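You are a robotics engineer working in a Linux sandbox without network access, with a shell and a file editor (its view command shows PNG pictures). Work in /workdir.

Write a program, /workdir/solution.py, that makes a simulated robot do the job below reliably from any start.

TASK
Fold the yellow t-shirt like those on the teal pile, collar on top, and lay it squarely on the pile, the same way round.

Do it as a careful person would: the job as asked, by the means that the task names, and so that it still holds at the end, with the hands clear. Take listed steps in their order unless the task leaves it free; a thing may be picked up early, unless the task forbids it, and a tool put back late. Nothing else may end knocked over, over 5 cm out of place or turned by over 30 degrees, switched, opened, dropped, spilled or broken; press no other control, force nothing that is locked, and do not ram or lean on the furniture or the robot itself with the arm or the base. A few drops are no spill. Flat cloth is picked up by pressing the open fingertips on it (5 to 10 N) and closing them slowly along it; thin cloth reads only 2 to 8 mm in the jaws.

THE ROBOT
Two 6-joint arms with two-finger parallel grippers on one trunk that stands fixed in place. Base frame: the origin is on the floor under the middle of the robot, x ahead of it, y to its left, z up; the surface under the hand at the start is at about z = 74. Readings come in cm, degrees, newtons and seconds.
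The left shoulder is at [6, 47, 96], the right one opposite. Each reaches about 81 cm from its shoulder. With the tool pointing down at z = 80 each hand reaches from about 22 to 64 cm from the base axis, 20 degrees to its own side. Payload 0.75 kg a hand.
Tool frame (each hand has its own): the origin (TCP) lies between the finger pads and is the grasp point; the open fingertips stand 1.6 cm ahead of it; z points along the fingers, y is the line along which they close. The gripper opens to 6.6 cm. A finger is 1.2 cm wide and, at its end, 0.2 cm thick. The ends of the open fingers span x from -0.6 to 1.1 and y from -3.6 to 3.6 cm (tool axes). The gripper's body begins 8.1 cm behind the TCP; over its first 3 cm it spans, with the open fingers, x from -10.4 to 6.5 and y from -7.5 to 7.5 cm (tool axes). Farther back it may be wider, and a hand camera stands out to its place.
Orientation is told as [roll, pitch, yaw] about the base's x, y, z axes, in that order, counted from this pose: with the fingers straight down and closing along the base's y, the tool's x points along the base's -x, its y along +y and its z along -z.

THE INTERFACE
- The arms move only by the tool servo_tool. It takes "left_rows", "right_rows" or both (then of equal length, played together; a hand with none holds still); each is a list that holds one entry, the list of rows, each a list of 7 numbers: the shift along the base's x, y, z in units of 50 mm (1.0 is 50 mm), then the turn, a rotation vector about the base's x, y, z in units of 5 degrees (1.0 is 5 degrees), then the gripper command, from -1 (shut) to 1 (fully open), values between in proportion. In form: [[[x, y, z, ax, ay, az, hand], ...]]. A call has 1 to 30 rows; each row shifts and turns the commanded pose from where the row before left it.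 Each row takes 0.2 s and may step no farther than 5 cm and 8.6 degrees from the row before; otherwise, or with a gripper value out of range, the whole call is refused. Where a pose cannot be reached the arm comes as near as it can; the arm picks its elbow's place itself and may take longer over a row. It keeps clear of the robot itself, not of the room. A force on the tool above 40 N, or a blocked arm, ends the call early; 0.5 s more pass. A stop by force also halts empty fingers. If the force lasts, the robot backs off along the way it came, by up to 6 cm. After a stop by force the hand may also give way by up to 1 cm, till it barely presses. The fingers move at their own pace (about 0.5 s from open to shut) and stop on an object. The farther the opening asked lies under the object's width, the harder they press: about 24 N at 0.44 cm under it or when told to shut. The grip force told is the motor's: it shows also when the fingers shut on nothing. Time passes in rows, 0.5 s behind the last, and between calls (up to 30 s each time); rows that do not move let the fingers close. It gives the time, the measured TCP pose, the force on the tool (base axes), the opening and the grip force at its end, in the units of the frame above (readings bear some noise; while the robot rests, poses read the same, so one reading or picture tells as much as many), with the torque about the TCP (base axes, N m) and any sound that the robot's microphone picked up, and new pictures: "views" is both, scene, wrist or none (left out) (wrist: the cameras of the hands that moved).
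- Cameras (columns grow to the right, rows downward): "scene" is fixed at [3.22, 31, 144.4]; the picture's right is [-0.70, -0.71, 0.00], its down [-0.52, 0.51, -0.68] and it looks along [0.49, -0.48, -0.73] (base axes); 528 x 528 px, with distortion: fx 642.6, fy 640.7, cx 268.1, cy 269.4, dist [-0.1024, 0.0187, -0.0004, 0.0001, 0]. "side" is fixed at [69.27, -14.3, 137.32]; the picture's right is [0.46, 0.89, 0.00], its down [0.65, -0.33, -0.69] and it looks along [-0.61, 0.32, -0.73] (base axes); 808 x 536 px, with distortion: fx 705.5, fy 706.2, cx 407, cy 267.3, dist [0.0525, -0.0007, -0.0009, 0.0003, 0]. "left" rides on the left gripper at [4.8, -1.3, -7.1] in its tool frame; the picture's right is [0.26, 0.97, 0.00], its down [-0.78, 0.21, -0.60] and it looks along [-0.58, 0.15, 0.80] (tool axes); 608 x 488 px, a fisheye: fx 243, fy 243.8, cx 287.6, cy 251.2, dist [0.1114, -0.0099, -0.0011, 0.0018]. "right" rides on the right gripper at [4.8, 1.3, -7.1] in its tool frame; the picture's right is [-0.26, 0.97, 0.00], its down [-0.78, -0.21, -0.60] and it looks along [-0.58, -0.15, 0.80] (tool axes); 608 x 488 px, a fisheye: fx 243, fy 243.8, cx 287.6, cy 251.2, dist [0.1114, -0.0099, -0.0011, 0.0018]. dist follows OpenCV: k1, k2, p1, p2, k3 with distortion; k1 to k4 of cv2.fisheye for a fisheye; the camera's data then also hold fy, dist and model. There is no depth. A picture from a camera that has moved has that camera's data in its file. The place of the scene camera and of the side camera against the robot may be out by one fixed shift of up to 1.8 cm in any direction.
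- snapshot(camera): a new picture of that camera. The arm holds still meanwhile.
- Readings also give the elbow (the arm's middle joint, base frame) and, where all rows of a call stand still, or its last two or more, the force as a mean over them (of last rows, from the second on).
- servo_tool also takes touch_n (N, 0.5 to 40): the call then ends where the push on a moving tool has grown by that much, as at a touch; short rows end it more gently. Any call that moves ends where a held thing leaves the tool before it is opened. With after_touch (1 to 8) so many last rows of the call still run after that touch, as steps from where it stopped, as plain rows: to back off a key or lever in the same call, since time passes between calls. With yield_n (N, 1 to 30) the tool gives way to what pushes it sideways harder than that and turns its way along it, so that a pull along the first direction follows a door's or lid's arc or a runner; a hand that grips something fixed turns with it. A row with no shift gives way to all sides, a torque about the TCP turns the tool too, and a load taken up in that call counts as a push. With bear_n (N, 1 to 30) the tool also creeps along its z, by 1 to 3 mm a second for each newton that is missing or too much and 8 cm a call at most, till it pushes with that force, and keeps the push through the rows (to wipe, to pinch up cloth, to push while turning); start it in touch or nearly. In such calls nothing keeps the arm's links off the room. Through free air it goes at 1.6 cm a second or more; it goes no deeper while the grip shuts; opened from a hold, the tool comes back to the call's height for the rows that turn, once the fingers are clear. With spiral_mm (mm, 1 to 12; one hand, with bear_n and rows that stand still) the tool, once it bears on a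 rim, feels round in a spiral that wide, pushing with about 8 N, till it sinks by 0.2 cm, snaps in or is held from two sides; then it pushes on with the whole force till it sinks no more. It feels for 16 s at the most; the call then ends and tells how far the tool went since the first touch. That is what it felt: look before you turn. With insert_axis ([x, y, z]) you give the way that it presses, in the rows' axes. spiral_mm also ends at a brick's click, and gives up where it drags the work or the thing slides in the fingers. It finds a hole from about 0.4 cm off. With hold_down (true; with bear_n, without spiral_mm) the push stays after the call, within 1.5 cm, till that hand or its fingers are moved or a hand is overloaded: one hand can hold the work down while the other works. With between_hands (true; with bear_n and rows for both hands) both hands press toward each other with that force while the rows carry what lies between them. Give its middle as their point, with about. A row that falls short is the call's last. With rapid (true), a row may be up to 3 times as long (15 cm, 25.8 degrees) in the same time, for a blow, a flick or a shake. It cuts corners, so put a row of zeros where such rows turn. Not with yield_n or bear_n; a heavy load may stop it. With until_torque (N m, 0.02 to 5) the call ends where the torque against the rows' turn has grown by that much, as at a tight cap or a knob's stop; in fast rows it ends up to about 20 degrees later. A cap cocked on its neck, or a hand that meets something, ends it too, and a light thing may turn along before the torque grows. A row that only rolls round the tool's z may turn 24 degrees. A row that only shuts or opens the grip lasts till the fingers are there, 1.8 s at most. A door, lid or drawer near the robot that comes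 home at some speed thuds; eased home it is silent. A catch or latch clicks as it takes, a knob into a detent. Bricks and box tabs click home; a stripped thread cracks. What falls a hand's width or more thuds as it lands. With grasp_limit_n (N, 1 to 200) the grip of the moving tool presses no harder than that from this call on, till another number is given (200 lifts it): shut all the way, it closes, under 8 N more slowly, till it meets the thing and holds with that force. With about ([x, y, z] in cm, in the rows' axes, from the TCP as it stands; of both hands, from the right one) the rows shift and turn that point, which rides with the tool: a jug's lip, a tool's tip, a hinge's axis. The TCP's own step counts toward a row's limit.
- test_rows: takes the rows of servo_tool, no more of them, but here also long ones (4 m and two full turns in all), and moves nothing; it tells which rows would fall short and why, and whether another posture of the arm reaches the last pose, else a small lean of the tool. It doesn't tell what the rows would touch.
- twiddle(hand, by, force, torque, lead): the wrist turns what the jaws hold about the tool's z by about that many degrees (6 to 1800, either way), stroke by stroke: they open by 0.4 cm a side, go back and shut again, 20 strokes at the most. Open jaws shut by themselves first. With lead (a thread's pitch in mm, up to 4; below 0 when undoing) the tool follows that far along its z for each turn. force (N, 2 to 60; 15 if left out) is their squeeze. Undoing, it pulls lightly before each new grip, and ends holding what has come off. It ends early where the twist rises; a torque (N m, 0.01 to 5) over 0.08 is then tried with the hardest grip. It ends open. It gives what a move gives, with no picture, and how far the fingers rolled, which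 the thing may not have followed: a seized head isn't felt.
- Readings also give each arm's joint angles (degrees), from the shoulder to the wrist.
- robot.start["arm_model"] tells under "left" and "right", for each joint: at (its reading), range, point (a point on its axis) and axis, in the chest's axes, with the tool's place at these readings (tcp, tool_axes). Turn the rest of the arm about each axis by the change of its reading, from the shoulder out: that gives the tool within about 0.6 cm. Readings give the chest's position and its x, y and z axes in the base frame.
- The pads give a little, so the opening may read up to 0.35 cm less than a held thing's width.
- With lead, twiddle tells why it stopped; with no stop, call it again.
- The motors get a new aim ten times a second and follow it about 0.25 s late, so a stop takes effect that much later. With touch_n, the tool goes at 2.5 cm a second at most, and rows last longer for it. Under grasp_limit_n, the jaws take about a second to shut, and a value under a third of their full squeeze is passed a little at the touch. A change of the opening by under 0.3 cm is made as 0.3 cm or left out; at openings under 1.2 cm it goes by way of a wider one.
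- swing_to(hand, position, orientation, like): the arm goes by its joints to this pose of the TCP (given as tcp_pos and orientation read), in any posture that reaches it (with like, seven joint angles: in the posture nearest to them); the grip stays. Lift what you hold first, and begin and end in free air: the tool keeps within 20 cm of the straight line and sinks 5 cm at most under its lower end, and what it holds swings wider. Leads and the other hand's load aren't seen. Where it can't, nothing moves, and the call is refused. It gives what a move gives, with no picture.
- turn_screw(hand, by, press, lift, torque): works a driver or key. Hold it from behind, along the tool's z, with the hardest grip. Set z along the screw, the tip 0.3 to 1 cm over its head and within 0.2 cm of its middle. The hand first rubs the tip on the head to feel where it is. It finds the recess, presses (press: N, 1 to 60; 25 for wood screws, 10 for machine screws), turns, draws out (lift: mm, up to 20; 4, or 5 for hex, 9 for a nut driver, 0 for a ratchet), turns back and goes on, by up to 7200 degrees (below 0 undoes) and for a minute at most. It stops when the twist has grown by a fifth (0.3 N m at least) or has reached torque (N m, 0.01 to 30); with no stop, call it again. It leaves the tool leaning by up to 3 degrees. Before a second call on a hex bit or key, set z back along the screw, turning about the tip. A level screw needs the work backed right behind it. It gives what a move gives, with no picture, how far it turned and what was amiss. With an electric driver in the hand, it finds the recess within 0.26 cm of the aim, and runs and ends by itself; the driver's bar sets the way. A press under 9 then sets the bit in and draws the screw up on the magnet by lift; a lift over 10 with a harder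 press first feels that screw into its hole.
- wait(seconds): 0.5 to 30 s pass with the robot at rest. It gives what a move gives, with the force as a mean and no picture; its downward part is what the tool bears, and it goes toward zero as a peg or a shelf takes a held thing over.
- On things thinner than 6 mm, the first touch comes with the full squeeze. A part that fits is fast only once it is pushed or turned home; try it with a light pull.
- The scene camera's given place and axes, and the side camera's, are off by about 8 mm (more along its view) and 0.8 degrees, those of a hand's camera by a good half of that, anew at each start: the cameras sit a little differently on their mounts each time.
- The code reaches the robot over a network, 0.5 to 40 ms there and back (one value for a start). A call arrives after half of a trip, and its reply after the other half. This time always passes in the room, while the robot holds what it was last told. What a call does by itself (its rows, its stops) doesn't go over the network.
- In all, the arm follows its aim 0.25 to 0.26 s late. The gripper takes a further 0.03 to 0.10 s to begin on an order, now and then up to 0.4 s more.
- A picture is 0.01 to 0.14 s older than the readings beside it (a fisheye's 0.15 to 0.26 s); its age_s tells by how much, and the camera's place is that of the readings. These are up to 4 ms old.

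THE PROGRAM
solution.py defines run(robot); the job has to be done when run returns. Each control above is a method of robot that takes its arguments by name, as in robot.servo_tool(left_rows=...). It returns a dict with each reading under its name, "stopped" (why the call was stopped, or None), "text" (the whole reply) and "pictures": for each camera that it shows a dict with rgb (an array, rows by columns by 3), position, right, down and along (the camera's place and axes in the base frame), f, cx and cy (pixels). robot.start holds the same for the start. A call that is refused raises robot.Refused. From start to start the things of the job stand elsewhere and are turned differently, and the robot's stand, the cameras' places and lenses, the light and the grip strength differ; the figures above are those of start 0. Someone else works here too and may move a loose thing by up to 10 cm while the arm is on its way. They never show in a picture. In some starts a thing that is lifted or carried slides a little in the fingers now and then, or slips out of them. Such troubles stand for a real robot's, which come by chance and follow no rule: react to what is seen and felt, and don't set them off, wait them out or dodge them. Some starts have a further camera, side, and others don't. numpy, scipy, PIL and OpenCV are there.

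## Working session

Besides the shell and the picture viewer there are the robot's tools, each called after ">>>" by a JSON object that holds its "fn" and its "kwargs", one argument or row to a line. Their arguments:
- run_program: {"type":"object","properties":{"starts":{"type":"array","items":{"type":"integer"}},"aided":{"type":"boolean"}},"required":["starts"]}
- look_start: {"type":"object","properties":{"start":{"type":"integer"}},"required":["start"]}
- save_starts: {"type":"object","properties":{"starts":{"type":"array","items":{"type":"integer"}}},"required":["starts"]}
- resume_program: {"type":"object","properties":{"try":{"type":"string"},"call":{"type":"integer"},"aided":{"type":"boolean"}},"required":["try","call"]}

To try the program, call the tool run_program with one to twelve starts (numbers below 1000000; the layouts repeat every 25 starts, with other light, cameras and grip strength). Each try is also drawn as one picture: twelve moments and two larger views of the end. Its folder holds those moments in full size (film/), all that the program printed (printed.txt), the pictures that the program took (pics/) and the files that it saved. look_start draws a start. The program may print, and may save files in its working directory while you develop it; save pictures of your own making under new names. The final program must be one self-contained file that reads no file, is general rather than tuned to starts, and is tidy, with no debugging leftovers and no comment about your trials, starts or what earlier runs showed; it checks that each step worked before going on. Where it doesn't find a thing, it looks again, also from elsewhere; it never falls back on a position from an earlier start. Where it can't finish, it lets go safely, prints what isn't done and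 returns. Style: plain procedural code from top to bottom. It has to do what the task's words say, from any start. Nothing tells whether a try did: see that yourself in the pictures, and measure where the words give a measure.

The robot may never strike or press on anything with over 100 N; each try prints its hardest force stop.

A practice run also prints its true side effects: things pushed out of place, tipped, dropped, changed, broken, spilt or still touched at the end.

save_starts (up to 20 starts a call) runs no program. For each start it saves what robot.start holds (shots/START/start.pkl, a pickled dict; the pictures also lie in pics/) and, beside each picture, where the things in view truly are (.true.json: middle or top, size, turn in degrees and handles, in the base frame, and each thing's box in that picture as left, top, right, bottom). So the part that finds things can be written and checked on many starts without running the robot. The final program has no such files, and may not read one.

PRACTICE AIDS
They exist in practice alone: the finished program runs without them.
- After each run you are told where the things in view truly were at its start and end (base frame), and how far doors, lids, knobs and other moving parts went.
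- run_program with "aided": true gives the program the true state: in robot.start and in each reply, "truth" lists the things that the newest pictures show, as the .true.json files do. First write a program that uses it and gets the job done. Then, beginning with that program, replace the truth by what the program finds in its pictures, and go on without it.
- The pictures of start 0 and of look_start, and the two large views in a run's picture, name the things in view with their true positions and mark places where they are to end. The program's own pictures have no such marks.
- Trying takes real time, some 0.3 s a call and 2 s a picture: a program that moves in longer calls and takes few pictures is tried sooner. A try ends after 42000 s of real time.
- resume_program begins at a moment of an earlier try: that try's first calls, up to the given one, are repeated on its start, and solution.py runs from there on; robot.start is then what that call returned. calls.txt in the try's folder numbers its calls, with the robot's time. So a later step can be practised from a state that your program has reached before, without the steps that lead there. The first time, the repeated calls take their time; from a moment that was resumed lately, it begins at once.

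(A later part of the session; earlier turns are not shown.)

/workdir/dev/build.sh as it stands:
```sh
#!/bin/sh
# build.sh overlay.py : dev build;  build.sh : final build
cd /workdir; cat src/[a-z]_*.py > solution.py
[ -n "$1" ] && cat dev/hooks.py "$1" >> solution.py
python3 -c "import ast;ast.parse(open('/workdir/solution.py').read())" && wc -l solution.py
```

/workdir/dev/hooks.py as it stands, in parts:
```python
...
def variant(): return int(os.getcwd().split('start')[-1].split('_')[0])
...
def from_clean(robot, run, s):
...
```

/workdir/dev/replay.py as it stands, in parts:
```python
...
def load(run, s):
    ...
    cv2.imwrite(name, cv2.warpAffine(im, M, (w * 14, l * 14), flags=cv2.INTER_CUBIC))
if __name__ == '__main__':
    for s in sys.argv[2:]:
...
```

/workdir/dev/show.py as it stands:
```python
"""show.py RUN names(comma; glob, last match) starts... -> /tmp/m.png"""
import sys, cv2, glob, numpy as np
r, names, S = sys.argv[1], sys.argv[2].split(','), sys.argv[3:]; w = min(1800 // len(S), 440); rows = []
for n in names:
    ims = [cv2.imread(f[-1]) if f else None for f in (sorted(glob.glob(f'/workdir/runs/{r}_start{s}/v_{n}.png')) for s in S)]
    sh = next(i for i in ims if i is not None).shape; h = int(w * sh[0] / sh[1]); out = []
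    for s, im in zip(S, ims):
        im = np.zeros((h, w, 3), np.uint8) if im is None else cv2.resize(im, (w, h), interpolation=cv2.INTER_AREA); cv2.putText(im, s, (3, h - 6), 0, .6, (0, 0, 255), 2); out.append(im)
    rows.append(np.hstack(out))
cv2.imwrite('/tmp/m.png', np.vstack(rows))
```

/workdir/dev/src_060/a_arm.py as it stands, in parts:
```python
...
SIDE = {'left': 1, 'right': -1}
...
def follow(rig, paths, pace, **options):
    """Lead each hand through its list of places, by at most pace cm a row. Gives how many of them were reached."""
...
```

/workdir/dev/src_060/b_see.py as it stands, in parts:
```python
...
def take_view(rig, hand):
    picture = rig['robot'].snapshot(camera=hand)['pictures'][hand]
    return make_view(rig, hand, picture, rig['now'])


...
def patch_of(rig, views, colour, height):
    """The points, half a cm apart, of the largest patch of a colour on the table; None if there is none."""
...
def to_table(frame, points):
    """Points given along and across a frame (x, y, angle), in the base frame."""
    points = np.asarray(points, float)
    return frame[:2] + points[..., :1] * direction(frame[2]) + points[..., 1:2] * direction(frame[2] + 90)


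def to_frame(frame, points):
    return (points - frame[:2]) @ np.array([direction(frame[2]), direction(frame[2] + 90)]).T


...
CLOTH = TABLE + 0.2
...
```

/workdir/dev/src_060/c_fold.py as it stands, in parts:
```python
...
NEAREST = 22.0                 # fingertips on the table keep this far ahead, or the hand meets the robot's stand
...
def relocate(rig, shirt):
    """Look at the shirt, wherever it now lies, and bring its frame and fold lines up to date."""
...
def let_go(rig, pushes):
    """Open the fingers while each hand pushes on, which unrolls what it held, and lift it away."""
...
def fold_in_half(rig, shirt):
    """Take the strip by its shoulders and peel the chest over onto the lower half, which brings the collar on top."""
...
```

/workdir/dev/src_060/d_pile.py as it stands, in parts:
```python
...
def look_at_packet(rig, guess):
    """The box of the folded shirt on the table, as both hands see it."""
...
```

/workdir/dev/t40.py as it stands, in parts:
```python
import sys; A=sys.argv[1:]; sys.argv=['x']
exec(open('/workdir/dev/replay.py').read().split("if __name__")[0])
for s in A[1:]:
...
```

>>> {"fn": "run_program", "kwargs": {
  "starts": [701,719,709,715,704,706,713,717,718,722,708,716]
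}}

```text
start 701: the program ran to its end; ended at 346 s after 229 calls; force stops 0; side effects: none; picture: runs/060_start701/film.png
truly, at the start (base frame, cm): yellow t-shirt middle [42.6, 10.3, 74.2], its own corners (two of the hem, then the upper outer ends) [[18.4, -4.8, 74.2], [20.6, 28.4, 74.2], [55.7, 34.7, 74.3], [52.4, -15.7, 74.3]], the middle of its top edge [62.8, 8.9, 74.2], 100% lying open; folded teal t-shirt middle [49.2, -30.9, 77.1], turned -86.0 degrees
truly, at the end (base frame, cm): yellow t-shirt middle [48.6, -30.5, 79.2], its own corners (two of the hem, then the upper outer ends) [[59.1, -24.3, 79.5], [59.6, -33.0, 79.0], [47.6, -28.4, 78.6], [52.2, -33.7, 79.6]], the middle of its top edge [58.8, -29.5, 78.8], 29% lying open; folded teal t-shirt middle [49.4, -30.7, 77.1], turned -85.0 degrees; folded teal t-shirt middle [49.8, -30.2, 75.0], turned -85.0 degrees
The shirt is folded to 21.3 x 20.4 cm and lies on the pile, turned by 0 degrees, its edges within 1.1 cm of the pile's.

start 719: the program ran to its end; ended at 354 s after 227 calls; force stops 0; side effects: none; picture: runs/060_start719/film.png
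truly, at the start (base frame, cm): yellow t-shirt middle [43.1, 13.5, 74.2], its own corners (two of the hem, then the upper outer ends) [[21.9, -5.6, 74.2], [18.3, 27.5, 74.2], [51.7, 39.8, 74.3], [57.3, -10.4, 74.3]], the middle of its top edge [63.3, 15.7, 74.2], 100% lying open; folded teal t-shirt middle [35.7, -31.8, 77.1], turned -55.0 degrees; folded teal t-shirt middle [36.9, -32.2, 75.0], turned -58.0 degrees; stand mixer middle [80.0, 68.0, 105.2], turned 90.0 degrees
truly, at the end (base frame, cm): yellow t-shirt middle [34.3, -31.6, 79.3], its own corners (two of the hem, then the upper outer ends) [[44.0, -24.6, 79.7], [46.3, -30.3, 79.2], [31.3, -30.7, 79.1], [37.9, -34.8, 79.7]], the middle of its top edge [42.4, -26.7, 79.8], 29% lying open; folded teal t-shirt middle [35.7, -30.7, 77.1], turned -65.0 degrees; folded teal t-shirt middle [35.9, -31.0, 75.0], turned -66.0 degrees
The shirt is folded to 22.0 x 19.8 cm and lies on the pile, turned by 1 degrees, its edges within 0.9 cm of the pile's.

start 709: the program ran to its end; ended at 333 s after 215 calls; force stops 0; side effects: none; picture: runs/060_start709/film.png
truly, at the start (base frame, cm): yellow t-shirt middle [43.0, 3.5, 74.2], its own corners (two of the hem, then the upper outer ends) [[18.3, -10.8, 74.2], [21.6, 22.4, 74.2], [56.9, 27.5, 74.3], [52.0, -22.7, 74.3]], the middle of its top edge [63.2, 1.6, 74.2], 100% lying open; folded teal t-shirt middle [46.7, -40.4, 77.1], turned -61.0 degrees; folded teal t-shirt middle [47.9, -40.9, 75.0], turned -63.0 degrees
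truly, at the end (base frame, cm): yellow t-shirt middle [45.1, -41.3, 79.3], its own corners (two of the hem, then the upper outer ends) [[52.9, -32.6, 79.4], [56.1, -38.7, 79.1], [42.4, -39.0, 79.0], [50.5, -44.2, 79.7]], the middle of its top edge [54.0, -35.7, 79.1], 28% lying open; folded teal t-shirt middle [46.6, -40.6, 77.1], turned -63.0 degrees; folded teal t-shirt middle [46.7, -40.6, 75.0], turned -62.0 degrees
The shirt is folded to 21.1 x 19.4 cm and lies on the pile, turned by 3 degrees, its edges within 1.7 cm of the pile's.

start 715: the program ran to its end; ended at 348 s after 229 calls; force stops 0; side effects: none; picture: runs/060_start715/film.png
truly, at the start (base frame, cm): yellow t-shirt middle [42.1, -0.4, 74.2], its own corners (two of the hem, then the upper outer ends) [[20.0, -18.4, 74.2], [18.0, 14.9, 74.2], [52.1, 25.5, 74.3], [55.1, -24.9, 74.3]], the middle of its top edge [62.4, 0.8, 74.2], 100% lying open; folded teal t-shirt middle [36.6, -46.7, 77.1], turned -110.0 degrees; folded teal t-shirt middle [37.2, -47.5, 75.0], turned -112.0 degrees
truly, at the end (base frame, cm): yellow t-shirt middle [34.4, -46.1, 79.3], its own corners (two of the hem, then the upper outer ends) [[47.0, -45.4, 79.7], [43.7, -54.0, 79.8], [37.7, -42.2, 80.3], [32.8, -47.0, 79.0]], the middle of its top edge [43.3, -49.3, 78.7], 30% lying open; folded teal t-shirt middle [35.1, -46.7, 77.1], turned -111.0 degrees; folded teal t-shirt middle [36.3, -46.8, 75.0], turned -111.0 degrees
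The shirt is folded to 21.8 x 20.1 cm and lies on the pile, turned by 2 degrees, its edges within 1.1 cm of the pile's.

start 704: the program ran to its end; ended at 346 s after 215 calls; force stops 0; side effects: none; picture: runs/060_start704/film.png
truly, at the start (base frame, cm): yellow t-shirt middle [42.1, 5.8, 74.2], its own corners (two of the hem, then the upper outer ends) [[18.8, -10.7, 74.2], [19.1, 22.6, 74.2], [53.8, 30.9, 74.3], [53.4, -19.5, 74.3]], the middle of its top edge [62.4, 5.6, 74.2], 100% lying open; folded teal t-shirt middle [35.4, -31.5, 77.1], turned -99.0 degrees; folded teal t-shirt middle [36.3, -33.0, 75.0], turned -101.0 degrees
truly, at the end (base frame, cm): yellow t-shirt middle [34.7, -30.8, 79.4], its own corners (two of the hem, then the upper outer ends) [[45.8, -28.7, 78.9], [44.2, -34.4, 78.9], [35.9, -27.3, 79.8], [35.4, -34.4, 79.6]], the middle of its top edge [44.7, -32.4, 78.7], 28% lying open; folded teal t-shirt middle [35.9, -31.4, 77.1], turned -97.0 degrees; folded teal t-shirt middle [36.9, -32.2, 75.0], turned -99.0 degrees
The shirt is folded to 21.2 x 19.5 cm and lies on the pile, turned by 0 degrees, its edges within 1.7 cm of the pile's.

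start 706: the program ran to its end; ended at 327 s after 214 calls; force stops 0; side effects: none; picture: runs/060_start706/film.png
truly, at the start (base frame, cm): yellow t-shirt middle [43.5, 6.5, 74.2], its own corners (two of the hem, then the upper outer ends) [[20.5, -10.3, 74.2], [20.2, 22.9, 74.2], [54.8, 31.8, 74.3], [55.2, -18.6, 74.3]], the middle of its top edge [63.8, 6.7, 74.2], 100% lying open
truly, at the end (base frame, cm): yellow t-shirt middle [48.8, -35.7, 79.3], its own corners (two of the hem, then the upper outer ends) [[60.0, -35.0, 78.7], [59.8, -40.4, 79.7], [50.9, -31.2, 79.0], [50.3, -41.2, 79.5]], the middle of its top edge [58.1, -37.4, 79.6], 27% lying open; folded teal t-shirt middle [50.8, -36.4, 77.1], turned -102.0 degrees; folded teal t-shirt middle [50.9, -37.3, 75.0], turned -100.0 degrees
The shirt is folded to 21.6 x 18.9 cm and lies on the pile, turned by -0 degrees, its edges within 1.3 cm of the pile's.

start 713: the program ran to its end; ended at 339 s after 215 calls; force stops 0; side effects: none; picture: runs/060_start713/film.png
truly, at the start (base frame, cm): yellow t-shirt middle [44.8, 7.7, 74.2], its own corners (two of the hem, then the upper outer ends) [[21.2, -8.3, 74.2], [22.1, 25.0, 74.2], [57.0, 32.6, 74.3], [55.6, -17.9, 74.3]], the middle of its top edge [65.1, 7.1, 74.2], 100% lying open; folded teal t-shirt middle [36.3, -34.7, 77.1], turned -109.0 degrees; folded teal t-shirt middle [36.9, -35.6, 75.0], turned -112.0 degrees
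truly, at the end (base frame, cm): yellow t-shirt middle [35.1, -33.9, 79.3], its own corners (two of the hem, then the upper outer ends) [[47.5, -34.2, 79.8], [44.9, -41.0, 79.2], [37.1, -29.7, 79.1], [36.5, -37.0, 79.2]], the middle of its top edge [44.1, -38.4, 78.8], 28% lying open; folded teal t-shirt middle [36.4, -35.3, 77.1], turned -113.0 degrees; folded teal t-shirt middle [37.5, -35.3, 75.0], turned -113.0 degrees
The shirt is folded to 21.5 x 19.1 cm and lies on the pile, turned by -1 degrees, its edges within 0.9 cm of the pile's.

start 717: the program ran to its end; ended at 358 s after 228 calls; force stops 0; side effects: none; picture: runs/060_start717/film.png
truly, at the start (base frame, cm): yellow t-shirt middle [42.1, -3.5, 74.2], its own corners (two of the hem, then the upper outer ends) [[19.9, -21.3, 74.2], [18.1, 11.9, 74.2], [52.2, 22.3, 74.3], [54.7, -28.0, 74.2]], the middle of its top edge [62.4, -2.4, 74.2], 100% lying open; folded teal t-shirt middle [44.9, -43.3, 77.1], turned -116.0 degrees; folded teal t-shirt middle [45.4, -44.0, 75.0], turned -118.0 degrees
truly, at the end (base frame, cm): yellow t-shirt middle [44.2, -42.9, 79.3], its own corners (two of the hem, then the upper outer ends) [[55.7, -44.6, 79.6], [51.9, -51.7, 79.1], [48.7, -40.2, 80.6], [44.0, -43.3, 78.7]], the middle of its top edge [53.0, -47.2, 78.8], 30% lying open; folded teal t-shirt middle [44.9, -43.8, 77.1], turned -118.0 degrees; folded teal t-shirt middle [45.8, -43.6, 75.0], turned -119.0 degrees
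The shirt is folded to 21.3 x 20.6 cm and lies on the pile, turned by -1 degrees, its edges within 1.5 cm of the pile's.

start 718: the program ran to its end; ended at 342 s after 216 calls; force stops 0; side effects: none; picture: runs/060_start718/film.png
truly, at the start (base frame, cm): yellow t-shirt middle [45.0, 8.8, 74.2], its own corners (two of the hem, then the upper outer ends) [[19.9, -4.8, 74.2], [24.2, 28.3, 74.2], [59.6, 32.4, 74.3], [53.2, -17.7, 74.3]], the middle of its top edge [65.1, 6.2, 74.2], 100% lying open; folded teal t-shirt middle [46.6, -31.8, 77.1], turned -108.0 degrees
truly, at the end (base frame, cm): yellow t-shirt middle [45.6, -30.8, 79.3], its own corners (two of the hem, then the upper outer ends) [[54.7, -33.2, 79.3], [56.3, -37.1, 79.5], [48.2, -27.2, 78.9], [46.9, -35.1, 79.6]], the middle of its top edge [54.5, -33.5, 79.6], 29% lying open; folded teal t-shirt middle [46.6, -31.9, 77.1], turned -105.0 degrees; folded teal t-shirt middle [47.5, -32.7, 75.0], turned -105.0 degrees
The shirt is folded to 21.9 x 20.0 cm and lies on the pile, turned by -1 degrees, its edges within 1.1 cm of the pile's.

start 722: the program ran to its end; ended at 346 s after 216 calls; force stops 0; side effects: none; picture: runs/060_start722/film.png
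truly, at the start (base frame, cm): yellow t-shirt middle [42.6, 4.6, 74.2], its own corners (two of the hem, then the upper outer ends) [[18.1, -9.9, 74.2], [21.0, 23.3, 74.2], [56.3, 28.8, 74.3], [51.8, -21.5, 74.3]], the middle of its top edge [62.8, 2.8, 74.2], 100% lying open; folded teal t-shirt middle [38.7, -39.8, 77.1], turned -77.0 degrees; folded teal t-shirt middle [40.0, -39.7, 75.0], turned -79.0 degrees
truly, at the end (base frame, cm): yellow t-shirt middle [36.7, -39.0, 79.4], its own corners (two of the hem, then the upper outer ends) [[47.8, -35.7, 79.1], [49.1, -37.5, 79.7], [34.1, -34.6, 79.1], [39.8, -44.8, 79.8]], the middle of its top edge [45.8, -37.1, 79.6], 27% lying open; folded teal t-shirt middle [38.5, -39.1, 77.1], turned -82.0 degrees; folded teal t-shirt middle [39.9, -38.4, 75.0], turned -82.0 degrees
The shirt is folded to 22.4 x 18.2 cm and lies on the pile, turned by 4 degrees, its edges within 0.9 cm of the pile's.

start 708: the program ran to its end; ended at 298 s after 204 calls; force stops 0; side effects: none; picture: runs/060_start708/film.png
truly, at the start (base frame, cm): yellow t-shirt middle [42.7, 8.5, 74.2], its own corners (two of the hem, then the upper outer ends) [[21.0, -10.1, 74.2], [18.2, 23.1, 74.2], [52.0, 34.6, 74.3], [56.2, -15.7, 74.3]], the middle of its top edge [62.9, 10.1, 74.2], 100% lying open; folded teal t-shirt middle [43.1, -33.2, 77.1], turned -97.0 degrees; folded teal t-shirt middle [43.9, -34.7, 75.0], turned -100.0 degrees
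truly, at the end (base frame, cm): yellow t-shirt middle [42.2, -32.4, 79.2], its own corners (two of the hem, then the upper outer ends) [[54.0, -30.3, 80.0], [52.2, -38.0, 79.2], [43.5, -29.5, 78.6], [43.2, -38.3, 79.7]], the middle of its top edge [52.1, -34.9, 78.8], 28% lying open; folded teal t-shirt middle [43.3, -32.5, 77.1], turned -101.0 degrees; folded teal t-shirt middle [44.3, -33.5, 75.0], turned -101.0 degrees
The shirt is folded to 21.3 x 19.7 cm and lies on the pile, turned by -1 degrees, its edges within 1.3 cm of the pile's.

start 716: the program ran to its end; ended at 295 s after 189 calls; force stops 0; side effects: none; picture: runs/060_start716/film.png
truly, at the start (base frame, cm): yellow t-shirt middle [45.9, 5.4, 74.2], its own corners (two of the hem, then the upper outer ends) [[22.6, -11.1, 74.2], [22.9, 22.2, 74.2], [57.6, 30.5, 74.3], [57.2, -19.9, 74.3]], the middle of its top edge [66.2, 5.3, 74.2], 100% lying open; folded teal t-shirt middle [41.7, -33.2, 77.1], turned -110.0 degrees; folded teal t-shirt middle [42.3, -34.0, 75.0], turned -112.0 degrees
truly, at the end (base frame, cm): yellow t-shirt middle [39.5, -31.9, 79.3], its own corners (two of the hem, then the upper outer ends) [[49.5, -33.8, 78.9], [49.1, -38.2, 79.1], [41.6, -28.0, 79.1], [41.2, -36.8, 79.5]], the middle of its top edge [49.1, -35.2, 78.9], 28% lying open; folded teal t-shirt middle [40.6, -32.9, 77.1], turned -110.0 degrees; folded teal t-shirt middle [41.4, -33.2, 75.0], turned -111.0 degrees
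The shirt is folded to 21.3 x 19.9 cm and lies on the pile, turned by 2 degrees, its edges within 1.6 cm of the pile's.
```

>>> {"fn": "save_starts", "kwargs": {
  "starts": [701,719,709,715,704,706,713,717,718,722,708,716]
}}

```text
shots/701: start.pkl, pics/000_scene.true.json, pics/000_right.true.json, pics/000_left.true.json, pics/000_side.true.json
shots/719: start.pkl, pics/000_scene.true.json, pics/000_right.true.json, pics/000_left.true.json, pics/000_side.true.json
shots/709: start.pkl, pics/000_scene.true.json, pics/000_right.true.json, pics/000_left.true.json, pics/000_side.true.json
shots/715: start.pkl, pics/000_scene.true.json, pics/000_right.true.json, pics/000_left.true.json, pics/000_side.true.json
shots/704: start.pkl, pics/000_scene.true.json, pics/000_right.true.json, pics/000_left.true.json, pics/000_side.true.json
shots/706: start.pkl, pics/000_scene.true.json, pics/000_right.true.json, pics/000_left.true.json, pics/000_side.true.json
shots/713: start.pkl, pics/000_scene.true.json, pics/000_right.true.json, pics/000_left.true.json, pics/000_side.true.json
shots/717: start.pkl, pics/000_scene.true.json, pics/000_right.true.json, pics/000_left.true.json, pics/000_side.true.json
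shots/718: start.pkl, pics/000_scene.true.json, pics/000_right.true.json, pics/000_left.true.json, pics/000_side.true.json
shots/722: start.pkl, pics/000_scene.true.json, pics/000_right.true.json, pics/000_left.true.json, pics/000_side.true.json
shots/708: start.pkl, pics/000_scene.true.json, pics/000_right.true.json, pics/000_left.true.json, pics/000_side.true.json
shots/716: start.pkl, pics/000_scene.true.json, pics/000_right.true.json, pics/000_left.true.json, pics/000_side.true.json
```

```bash
cd /workdir; (OMP_NUM_THREADS=1 python3 dev/replay.py 060 701 719 709 715 704 706 > /tmp/a.txt 2>&1 & OMP_NUM_THREADS=1 python3 dev/replay.py 060 713 717 718 722 708 716 > /tmp/b.txt 2>&1; wait); cat /tmp/a.txt /tmp/b.txt; python3 dev/show.py 060 'strip*,load1,load*' 701 719 709 715 704 706; cp /tmp/m.png /tmp/m1.png; python3 dev/show.py 060 'strip*,load1,load*' 713 717 718 722 708 716
```

```text
701 0.8 pile[49 -31 4] flat flat flat 74r 75l half half 115l 116r strip 137l 138r packet[32.3 -3.8 180.2][20.4 20.2] packet[53 3 51.1][20.7 20.3] pile[49 -31 4] 181r pile[54 -45 32] pile[40 -22 35] 213l 214r 228l 229r load[39 -22 35][21.3 20.3] rel[-0.2 0.4] load[43 -32 12] load[49 -31 5]
719 0.8 pile[37 -32 35] flat flat 58r 59l half half 98l 99r strip 120l 121r packet[32.2 -4.8 178.5][21.2 20.1] packet[53.4 3.3 50.8][21.2 19.2] pile[37 -32 35] 166r pile[41 -39 24] pile[47 -37 25] pile[40 -23 34] 211l 212r 226l 227r load[39 -23 35][22 19.8] rel[-0.6 -0.1] load[42 -29 15] load[36 -31 27]
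709 0.9 pile[46 -42 28] flat flat 58r 59l half half 98l 99r strip 120l 121r packet[32.1 -4 178.3][20.8 19.5] packet[53 2.5 48.2][21 19.6] pile[46 -42 29] 166r pile[49 -40 29] pile[39 -23 34] 199l 200r 213l 214r load[38 -23 36][21.1 19.4] rel[-0.9 0.2] load[41 -31 12] load[46 -42 30]
715 0.9 pile[36 -47 -20] flat flat flat 74l 75r half half 115r 116l strip 136l 137r packet[32.5 3.5 180.3][21.3 19.5] packet[53.3 3.3 51.7][20.8 20.1] pile[37 -47 -20] 181r pile[40 -37 -16] pile[39 -23 32] 212l 213r 227l 228r load[39 -23 35][21.8 20.1] rel[0.3 0.3] load[40 -36 -23] load[35 -47 -19]
704 0.9 pile[36 -31 -7] flat flat 58r 59l half half 98l 99r strip 120l 121r packet[31.7 -3.9 178.9][21 19.9] packet[53.3 2.9 50.3][20.8 19.5] pile[36 -31 -9] 166r pile[36 -17 14] pile[39 -23 30] 196l 197r 210l 211r load[38 -23 30][21.1 19.4] rel[-0.7 0.3] load[40 -31 -10] load[36 -31 -7]
706 0.9 pile[51 -37 -14] flat flat 57r 58l half half 98l 99r strip 120l 121r packet[32.3 -4.7 174.9][21.1 19.6] packet[53.9 2.9 48 ][21.4 18.9] pile[51 -37 -13] 165r pile[51 -49 20] pile[40 -23 31] 198l 199r 212l 213r load[39 -23 32][21.6 18.9] rel[-1.1 0.3] load[43 -36 1] load[50 -36 -12]
713 1.0 pile[37 -35 -19] flat flat 57r 58l half half 98l 99r strip 120l 121r packet[32.5 -4.4 181.2][21.3 19.9] packet[53.6 2.7 50.2][21.4 19.4] pile[37 -35 -19] 166r pile[36 -18 29] pile[39 -23 28] 196l 197r 210l 211r load[38 -23 27][21.6 19.2] rel[-0.9 0.7] load[36 -19 20] load[36 -35 -23]
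717 1.0 pile[45 -44 -25] flat flat flat 75l 76r half half 115r 116l strip 137l 138r packet[32.6 3.2 178.5][20.6 20.1] packet[53.7 2.8 52.3][21 20] pile[45 -44 -26] 181r pile[40 -42 -20] pile[39 -23 33] 212l 213r 227l 228r load[39 -23 32][21.3 20.6] rel[-0.5 0.6] load[42 -27 -48] load[45 -44 -28]
718 0.9 pile[47 -32 -17] flat flat 58r 59l half half 98l 99r strip 120l 121r packet[31.8 -4 182.4][20.8 18.9] packet[53.6 2.9 54.3][21.2 19.1] pile[47 -32 -17] 166r pile[46 -43 8] pile[39 -24 33] 199l 200r 213l 214r load[38 -23 32][21.8 19.9] rel[-0.1 0.7] load[47 -40 18] load[47 -31 -15]
722 1.0 pile[39 -40 14] flat flat 57r 58l half half 98l 99r strip 120l 121r packet[30.6 -3.1 185.4][21.7 17.6] packet[53.3 2.5 46.6][21.7 17.8] pile[39 -40 13] 167r pile[40 -32 -16] pile[39 -23 32] 198l 199r 213l 214r load[38 -23 37][22.4 18.2] rel[-0.5 0.3] load[44 -39 4] load[39 -39 13]
708 0.9 pile[43 -34 -7] flat flat flat 74r 75l half half 115l 116r strip 137l 138r packet[32.6 -3.7 181.7][21 19.9] packet[53.6 2.7 50.7][21.2 19.4] pile[43 -34 -6] 183r pile[41 -23 36] 200l 201r 214l 215r load[41 -23 36][21.3 19.7] rel[-0.7 -0.1] load[43 -33 -11]
716 0.8 pile[42 -33 -19] flat 41r 42l half half 81l 82r strip 104l 105r packet[31.8 -3.8 179.3][20.6 20.4] packet[53.2 2.6 48.9][20.6 19.1] pile[42 -33 -19] 150r pile[41 -36 -12] pile[40 -23 33] 183l 184r 197l 198r load[39 -23 35][21.3 19.9] rel[-0.7 0.5] load[41 -32 -18]
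```

View /tmp/m1.png

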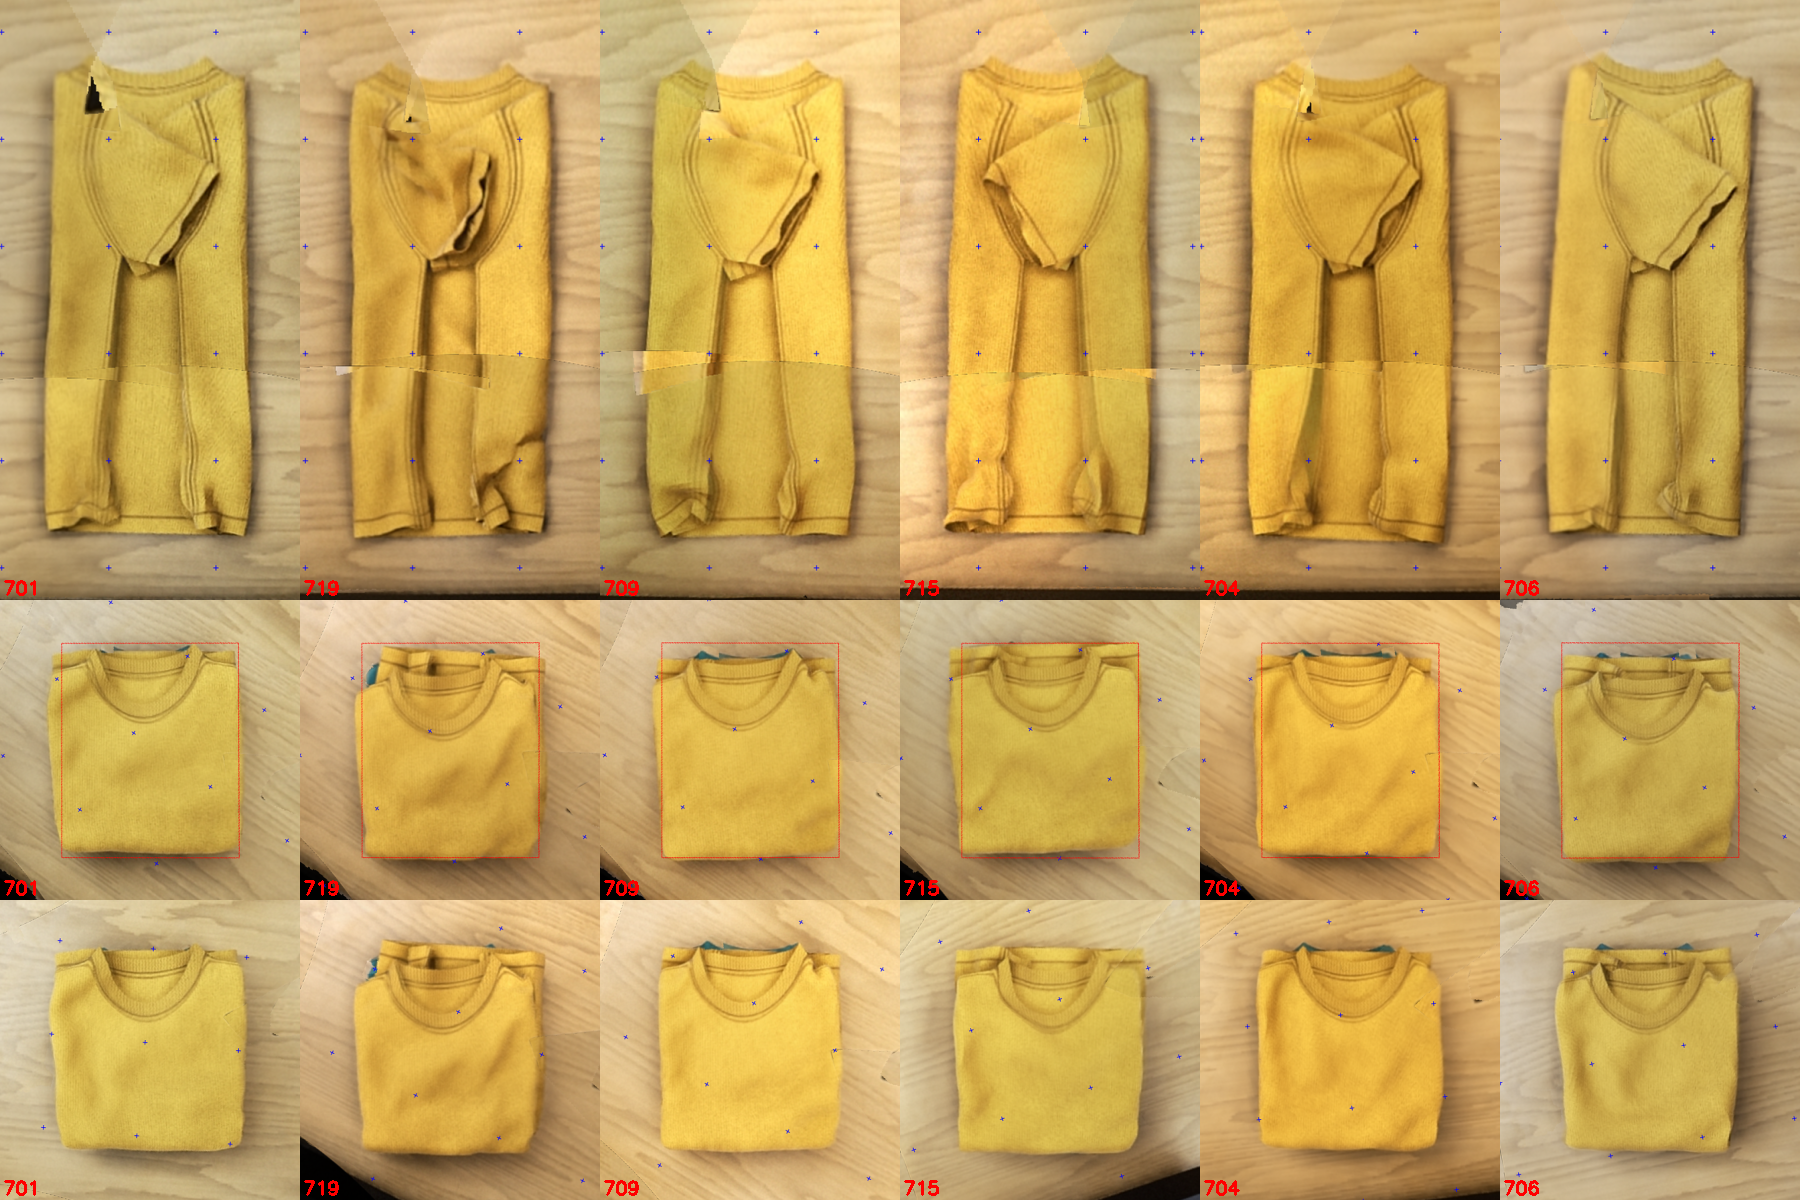

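View /tmp/m.png

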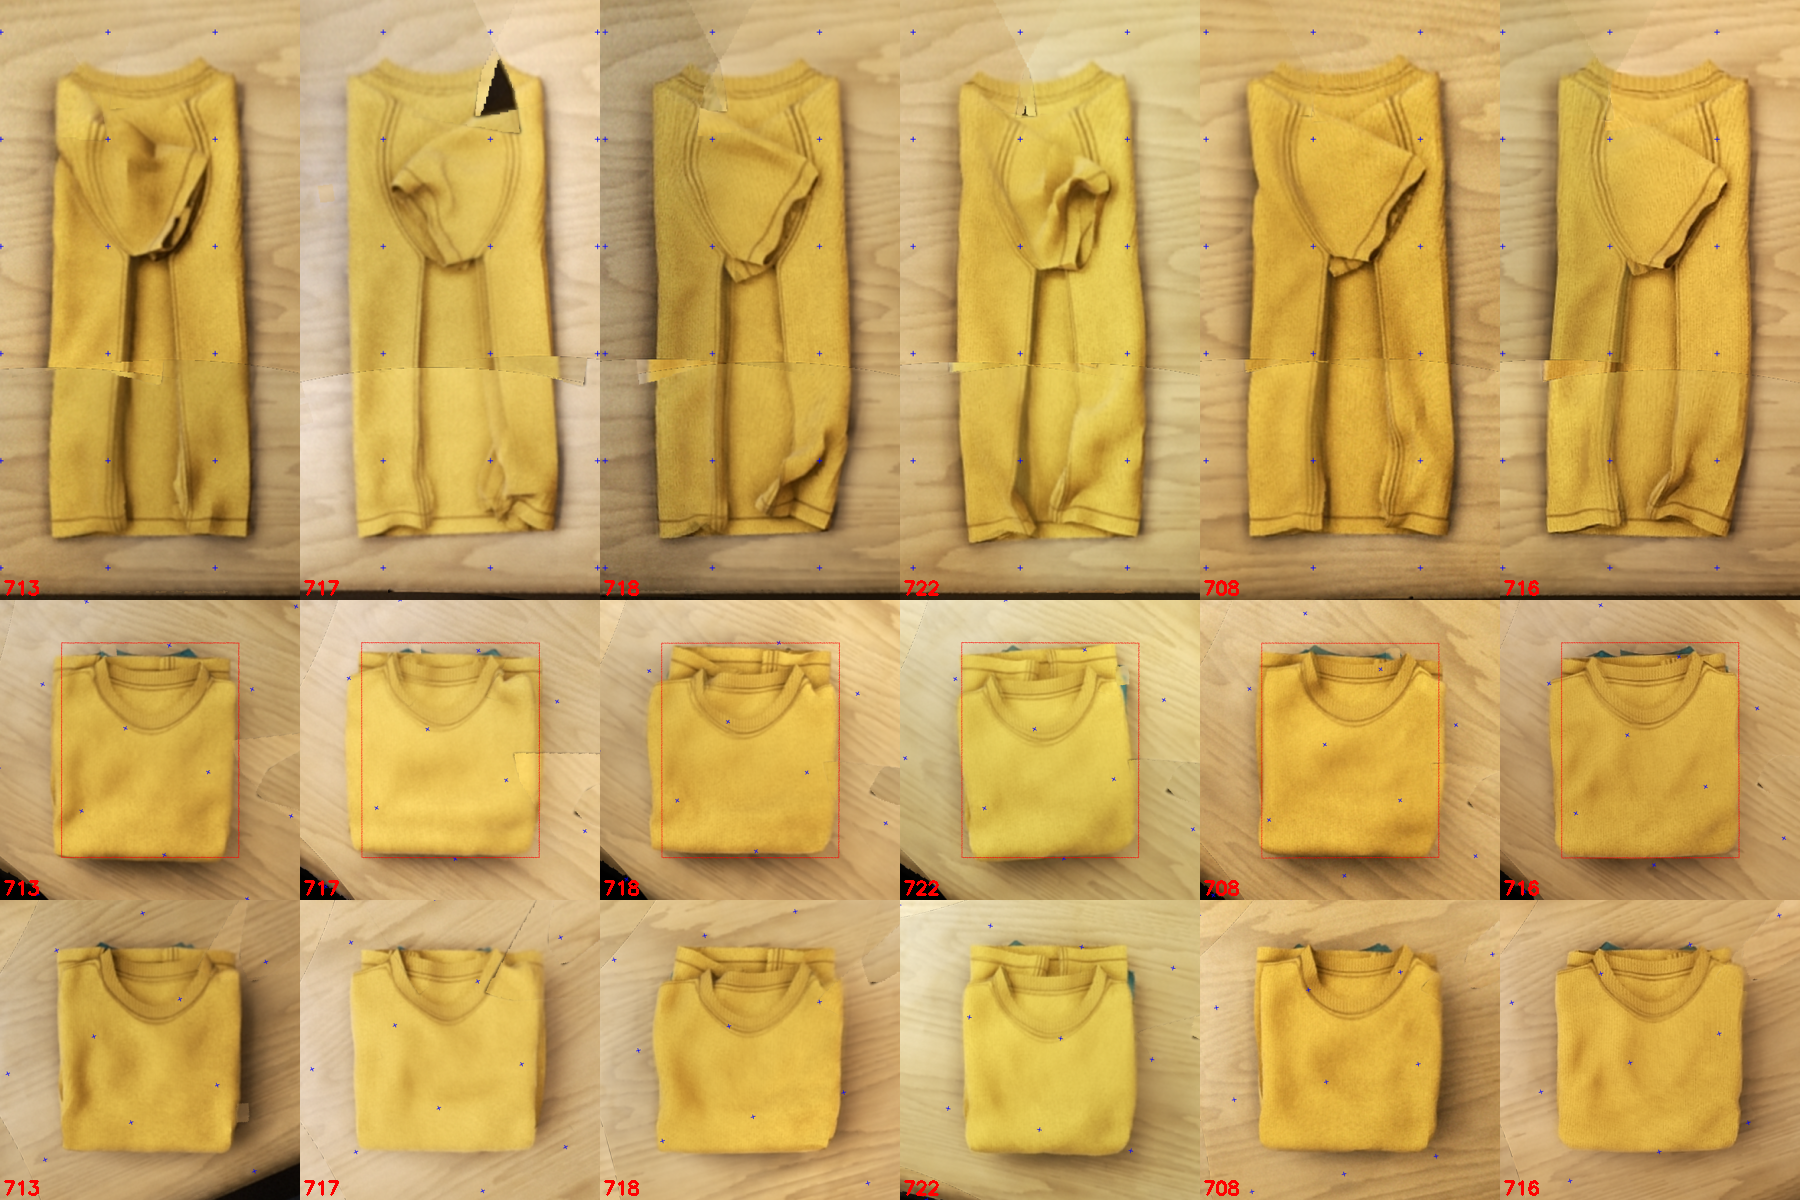

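```bash
cd /workdir
cat > dev/callof.py <<'E'
"""callof.py RUN kind starts...: number of the call before the last look of a kind (strip)"""
import sys; A=sys.argv[1:]; sys.argv=['x']
exec(open('/workdir/dev/replay.py').read().split("if __name__")[0])
for s in A[1:]:
    d, rig, out, views, groups = load(A[0], s); snaps=[int(l.split()[0]) for l in open(d+'/calls.txt') if 'snapshot' in l]
    g=[g for g in groups if len(g)==4 and 600<len(patch_of(rig, g, 'yellow', CLOTH))/4<1000][-1]
    print(s, snaps[[v['n'] for v in views].index(g[0]['n'])]-2)
E
OMP_NUM_THREADS=1 python3 dev/callof.py 060 722 718 719 701 & OMP_NUM_THREADS=1 python3 dev/callof.py 055 610 615; wait
cat > dev/e30.py <<'E'
PATHS = {'A': ((9, 7), (3.5, 5), (0, 2.5)), 'B': ((9, 8.5), (0.5, 7), (0, 2.5))}
VAR = 'A'
def peeling_paths(frame, grips):
    paths = {}
    for hand, side in SIDE.items():
        along, across = to_frame(frame, grips[hand]['point']) + [0, side * 0.5]
        landing = max(0, NEAREST - frame[0]) + 2 + grips[hand]['deeper']
        stations = [(along - 0.5, 3.3, 45), (along - 3, 5.5, 45), (along - 8, 8, 65), (along - 20, 8, 90)] + [(landing + a, u, 120) for a, u in PATHS[VAR]]
        paths[hand] = [np.array([*to_table(frame, [ahead, across]), CLOTH + up, frame[2] - side * heading, 35, 0, 0]) for ahead, up, heading in stations]
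    return paths
def true_shirt(rig, tag):
    r = rig['robot'].snapshot(camera='scene'); cv2.imwrite(f'peek_{tag}_scene.jpg', np.ascontiguousarray(r['pictures']['scene']['rgb'][..., ::-1]))
    for t in r.get('truth') or []:
        if 'yellow' in t['name']: print(tag, {k: v for k, v in t.items() if k not in ('box', 'name', 'size', 'yaw')})
def turn_over(rig, paths, pushes):
    true_shirt(rig, 'held'); n = len(paths['left'])
    follow(rig, {h: p[:4] for h, p in paths.items()}, 2.5); true_shirt(rig, 's4')
    for i in range(4, n):
        follow(rig, {h: p[i:i + 1] for h, p in paths.items()}, 2.5 if i < n - 2 else 1.5); true_shirt(rig, f's{i + 1}')
    let_go(rig, pushes); true_shirt(rig, 'gone'); return True
def run(robot):
    src = '060' if variant() > 700 else '055'
    rig, out = from_clean(robot, src, variant())
    shirt = {'frame': np.array([23, -3.3 if out[0][1] > .5 else 3.5, 0]), 'flat': out[1], 'half': out[1], 'folds': {1: np.full(3, 9.15), -1: np.full(3, 9.15)}}
    relocate(rig, shirt); print(shirt['frame']); true_shirt(rig, 'strip')
    fold_in_half(rig, shirt)
    print(look_at_packet(rig, {'frame': np.r_[to_table(shirt['frame'], [9, 0]), shirt['frame'][2] + 180], 'size': np.array([22.9, 18.9])}))
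E
dev/build.sh dev/e30.py
```

```text
610 106
615 106
722 92
718 92
719 92
701 106
1449 solution.py
```

>>> {"fn": "resume_program", "kwargs": {
  "try": "060_start722",
  "call": 92,
  "aided": true
}}

```text
start 722: the program ran to its end; ended at 161 s after 36 calls; force stops 0; side effects: none; picture: runs/062_start722/film.png
truly, at the start (base frame, cm): yellow t-shirt middle [42.6, 4.6, 74.2], its own corners (two of the hem, then the upper outer ends) [[18.1, -9.9, 74.2], [21.0, 23.3, 74.2], [56.3, 28.8, 74.3], [51.8, -21.5, 74.3]], the middle of its top edge [62.8, 2.8, 74.2], 100% lying open; folded teal t-shirt middle [38.7, -39.8, 77.1], turned -77.0 degrees; folded teal t-shirt middle [40.0, -39.7, 75.0], turned -79.0 degrees
truly, at the end (base frame, cm): yellow t-shirt middle [30.8, -3.4, 75.3], its own corners (two of the hem, then the upper outer ends) [[20.1, -3.6, 75.0], [19.4, -1.9, 75.0], [32.5, -8.7, 74.9], [29.1, 2.7, 75.5]], the middle of its top edge [21.0, -2.3, 76.0], 26% lying open; folded teal t-shirt middle [38.7, -39.8, 77.1], turned -77.0 degrees; folded teal t-shirt middle [40.0, -39.7, 75.0], turned -79.0 degrees
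[22.58 -3.35  2.05]
strip {'centre': [44.5, -2.4, 74.8], 'corners': [[63.9, 6.1, 74.4], [21.7, 4.9, 74.3], [22.3, -10.8, 75.3], [64.8, -9.1, 74.7]], 'top_z': 77.4, 'own_corners': [[23.5, -3.4, 74.7], [22.3, -1.2, 76.0], [54.8, -8.0, 77.0], [54.2, 5.1, 75.1]], 'lies_open': 0.49, 'neck': [64.4, -1.1, 74.2]}
held {'centre': [44.8, -2.3, 74.8], 'corners': [[63.6, 4.8, 74.2], [22.3, 4.6, 74.4], [23.3, -11.3, 75.3], [64.5, -6.5, 74.8]], 'top_z': 77.5, 'own_corners': [[24.2, -3.8, 74.8], [23.2, -2.0, 75.1], [54.3, -8.2, 76.9], [54.4, 5.2, 75.1]], 'lies_open': 0.46, 'neck': [63.2, -0.9, 74.2]}
s4 {'centre': [40.7, -2.6, 76.2], 'corners': [[48.7, 6.1, 77.5], [22.3, 4.6, 74.4], [23.3, -11.3, 75.3], [49.9, -10.4, 76.4]], 'top_z': 84.1, 'own_corners': [[24.2, -3.8, 74.8], [23.2, -2.0, 75.1], [45.3, -8.5, 75.2], [44.2, 4.0, 78.0]], 'lies_open': 0.32, 'neck': [44.5, -1.6, 81.1]}
s5 {'centre': [37.0, -2.8, 75.9], 'corners': [[45.5, 6.2, 74.4], [22.2, 4.6, 74.3], [23.3, -11.3, 75.3], [46.1, -10.4, 75.2]], 'top_z': 82.7, 'own_corners': [[24.2, -3.8, 74.8], [23.2, -2.0, 75.1], [39.0, -8.6, 75.0], [36.2, 3.3, 76.4]], 'lies_open': 0.28, 'neck': [34.7, -2.1, 80.4]}
s6 {'centre': [33.9, -2.9, 75.6], 'corners': [[43.2, 5.9, 75.2], [21.1, 4.6, 74.3], [22.1, -11.3, 75.2], [43.2, -10.8, 76.1]], 'top_z': 81.0, 'own_corners': [[23.0, -3.7, 74.7], [22.0, -1.9, 75.1], [35.7, -8.2, 74.9], [31.8, 3.2, 75.7]], 'lies_open': 0.26, 'neck': [29.2, -2.2, 78.5]}
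s7 {'centre': [31.0, -3.0, 75.3], 'corners': [[40.3, 5.8, 75.5], [18.6, 4.6, 75.4], [19.7, -11.6, 74.9], [40.1, -10.9, 76.4]], 'top_z': 78.6, 'own_corners': [[20.4, -3.7, 75.0], [19.5, -1.9, 74.9], [32.9, -8.3, 74.9], [28.9, 3.0, 75.3]], 'lies_open': 0.25, 'neck': [23.8, -2.2, 77.9]}
gone {'centre': [30.8, -3.4, 75.3], 'corners': [[18.6, 4.6, 74.2], [19.4, -11.6, 74.9], [39.7, -11.7, 76.2], [40.6, 4.9, 75.3]], 'top_z': 77.9, 'own_corners': [[20.1, -3.6, 75.0], [19.4, -1.9, 75.0], [32.5, -8.7, 74.9], [29.1, 2.7, 75.5]], 'lies_open': 0.26, 'neck': [21.0, -2.3, 76.0]}
{'frame': array([ 30.52,  -3.73, 181.65]), 'size': array([21.54, 18.43]), 'miss': np.float64(1.1330394441561429)}
```

>>> {"fn": "resume_program", "kwargs": {
  "try": "060_start718",
  "call": 92,
  "aided": true
}}

```text
start 718: the program ran to its end; ended at 157 s after 36 calls; force stops 0; side effects: none; picture: runs/063_start718/film.png
truly, at the start (base frame, cm): yellow t-shirt middle [45.0, 8.8, 74.2], its own corners (two of the hem, then the upper outer ends) [[19.9, -4.8, 74.2], [24.2, 28.3, 74.2], [59.6, 32.4, 74.3], [53.2, -17.7, 74.3]], the middle of its top edge [65.1, 6.2, 74.2], 100% lying open; folded teal t-shirt middle [46.6, -31.8, 77.1], turned -108.0 degrees
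truly, at the end (base frame, cm): yellow t-shirt middle [31.9, -3.5, 75.2], its own corners (two of the hem, then the upper outer ends) [[23.2, -3.7, 74.9], [20.5, -1.0, 75.2], [31.7, -7.8, 74.8], [29.2, 1.0, 75.4]], the middle of its top edge [22.5, -3.6, 75.3], 27% lying open; folded teal t-shirt middle [46.6, -31.8, 77.1], turned -108.0 degrees; folded teal t-shirt middle [47.2, -32.7, 75.0], turned -110.0 degrees
[23.08 -4.18  1.63]
strip {'centre': [45.0, -3.4, 74.7], 'corners': [[64.1, 5.8, 75.1], [22.4, 5.4, 75.0], [22.8, -10.6, 74.7], [64.8, -11.2, 74.3]], 'top_z': 77.4, 'own_corners': [[24.4, -5.1, 75.5], [22.8, -0.4, 75.1], [56.2, -9.3, 76.1], [54.6, 3.0, 75.2]], 'lies_open': 0.51, 'neck': [64.9, -3.0, 74.2]}
held {'centre': [45.2, -3.5, 74.7], 'corners': [[64.6, 2.8, 74.9], [23.3, 5.0, 75.3], [23.6, -10.8, 74.6], [64.4, -8.3, 74.9]], 'top_z': 76.9, 'own_corners': [[26.6, -3.4, 75.6], [23.7, -0.5, 75.2], [56.0, -9.4, 75.9], [54.7, 2.7, 74.7]], 'lies_open': 0.48, 'neck': [63.5, -2.8, 74.7]}
s4 {'centre': [40.9, -3.6, 76.1], 'corners': [[50.0, 5.2, 76.5], [23.3, 5.0, 75.3], [23.6, -10.8, 74.5], [49.5, -12.6, 76.3]], 'top_z': 84.7, 'own_corners': [[26.6, -3.4, 75.6], [23.7, -0.5, 75.2], [42.3, -8.3, 75.0], [43.6, 1.6, 77.2]], 'lies_open': 0.33, 'neck': [43.2, -2.8, 83.5]}
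s5 {'centre': [37.6, -3.6, 75.9], 'corners': [[46.8, 4.9, 75.8], [23.3, 5.1, 75.2], [23.5, -10.8, 74.5], [46.6, -12.8, 74.8]], 'top_z': 83.3, 'own_corners': [[26.6, -3.4, 75.6], [23.7, -0.5, 75.2], [37.5, -8.3, 74.9], [36.7, 1.0, 76.6]], 'lies_open': 0.29, 'neck': [32.4, -3.3, 80.9]}
s6 {'centre': [34.7, -3.5, 75.5], 'corners': [[43.7, 5.2, 75.4], [22.2, 5.4, 74.9], [23.0, -11.0, 74.5], [44.1, -12.6, 75.6]], 'top_z': 80.8, 'own_corners': [[25.6, -3.6, 75.5], [22.8, -0.5, 75.2], [34.4, -8.0, 74.8], [32.2, 1.1, 75.4]], 'lies_open': 0.27, 'neck': [26.9, -3.1, 78.0]}
s7 {'centre': [31.8, -3.4, 75.2], 'corners': [[40.2, 6.1, 75.4], [19.6, 5.0, 74.8], [21.7, -11.5, 75.4], [41.4, -12.3, 75.8]], 'top_z': 78.9, 'own_corners': [[23.3, -3.7, 74.9], [20.5, -0.9, 75.2], [31.7, -7.8, 74.9], [29.1, 1.0, 75.3]], 'lies_open': 0.26, 'neck': [23.3, -3.3, 76.5]}
gone {'centre': [31.9, -3.5, 75.2], 'corners': [[40.3, 6.0, 75.1], [19.6, 5.0, 74.7], [21.5, -11.5, 75.3], [41.4, -12.4, 75.7]], 'top_z': 77.5, 'own_corners': [[23.2, -3.7, 74.9], [20.5, -1.0, 75.2], [31.7, -7.8, 74.8], [29.2, 1.0, 75.4]], 'lies_open': 0.27, 'neck': [22.5, -3.6, 75.3]}
{'frame': array([ 31.71,  -3.84, 185.41]), 'size': array([20.86, 19.24]), 'miss': np.float64(1.2186530549449872)}
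```

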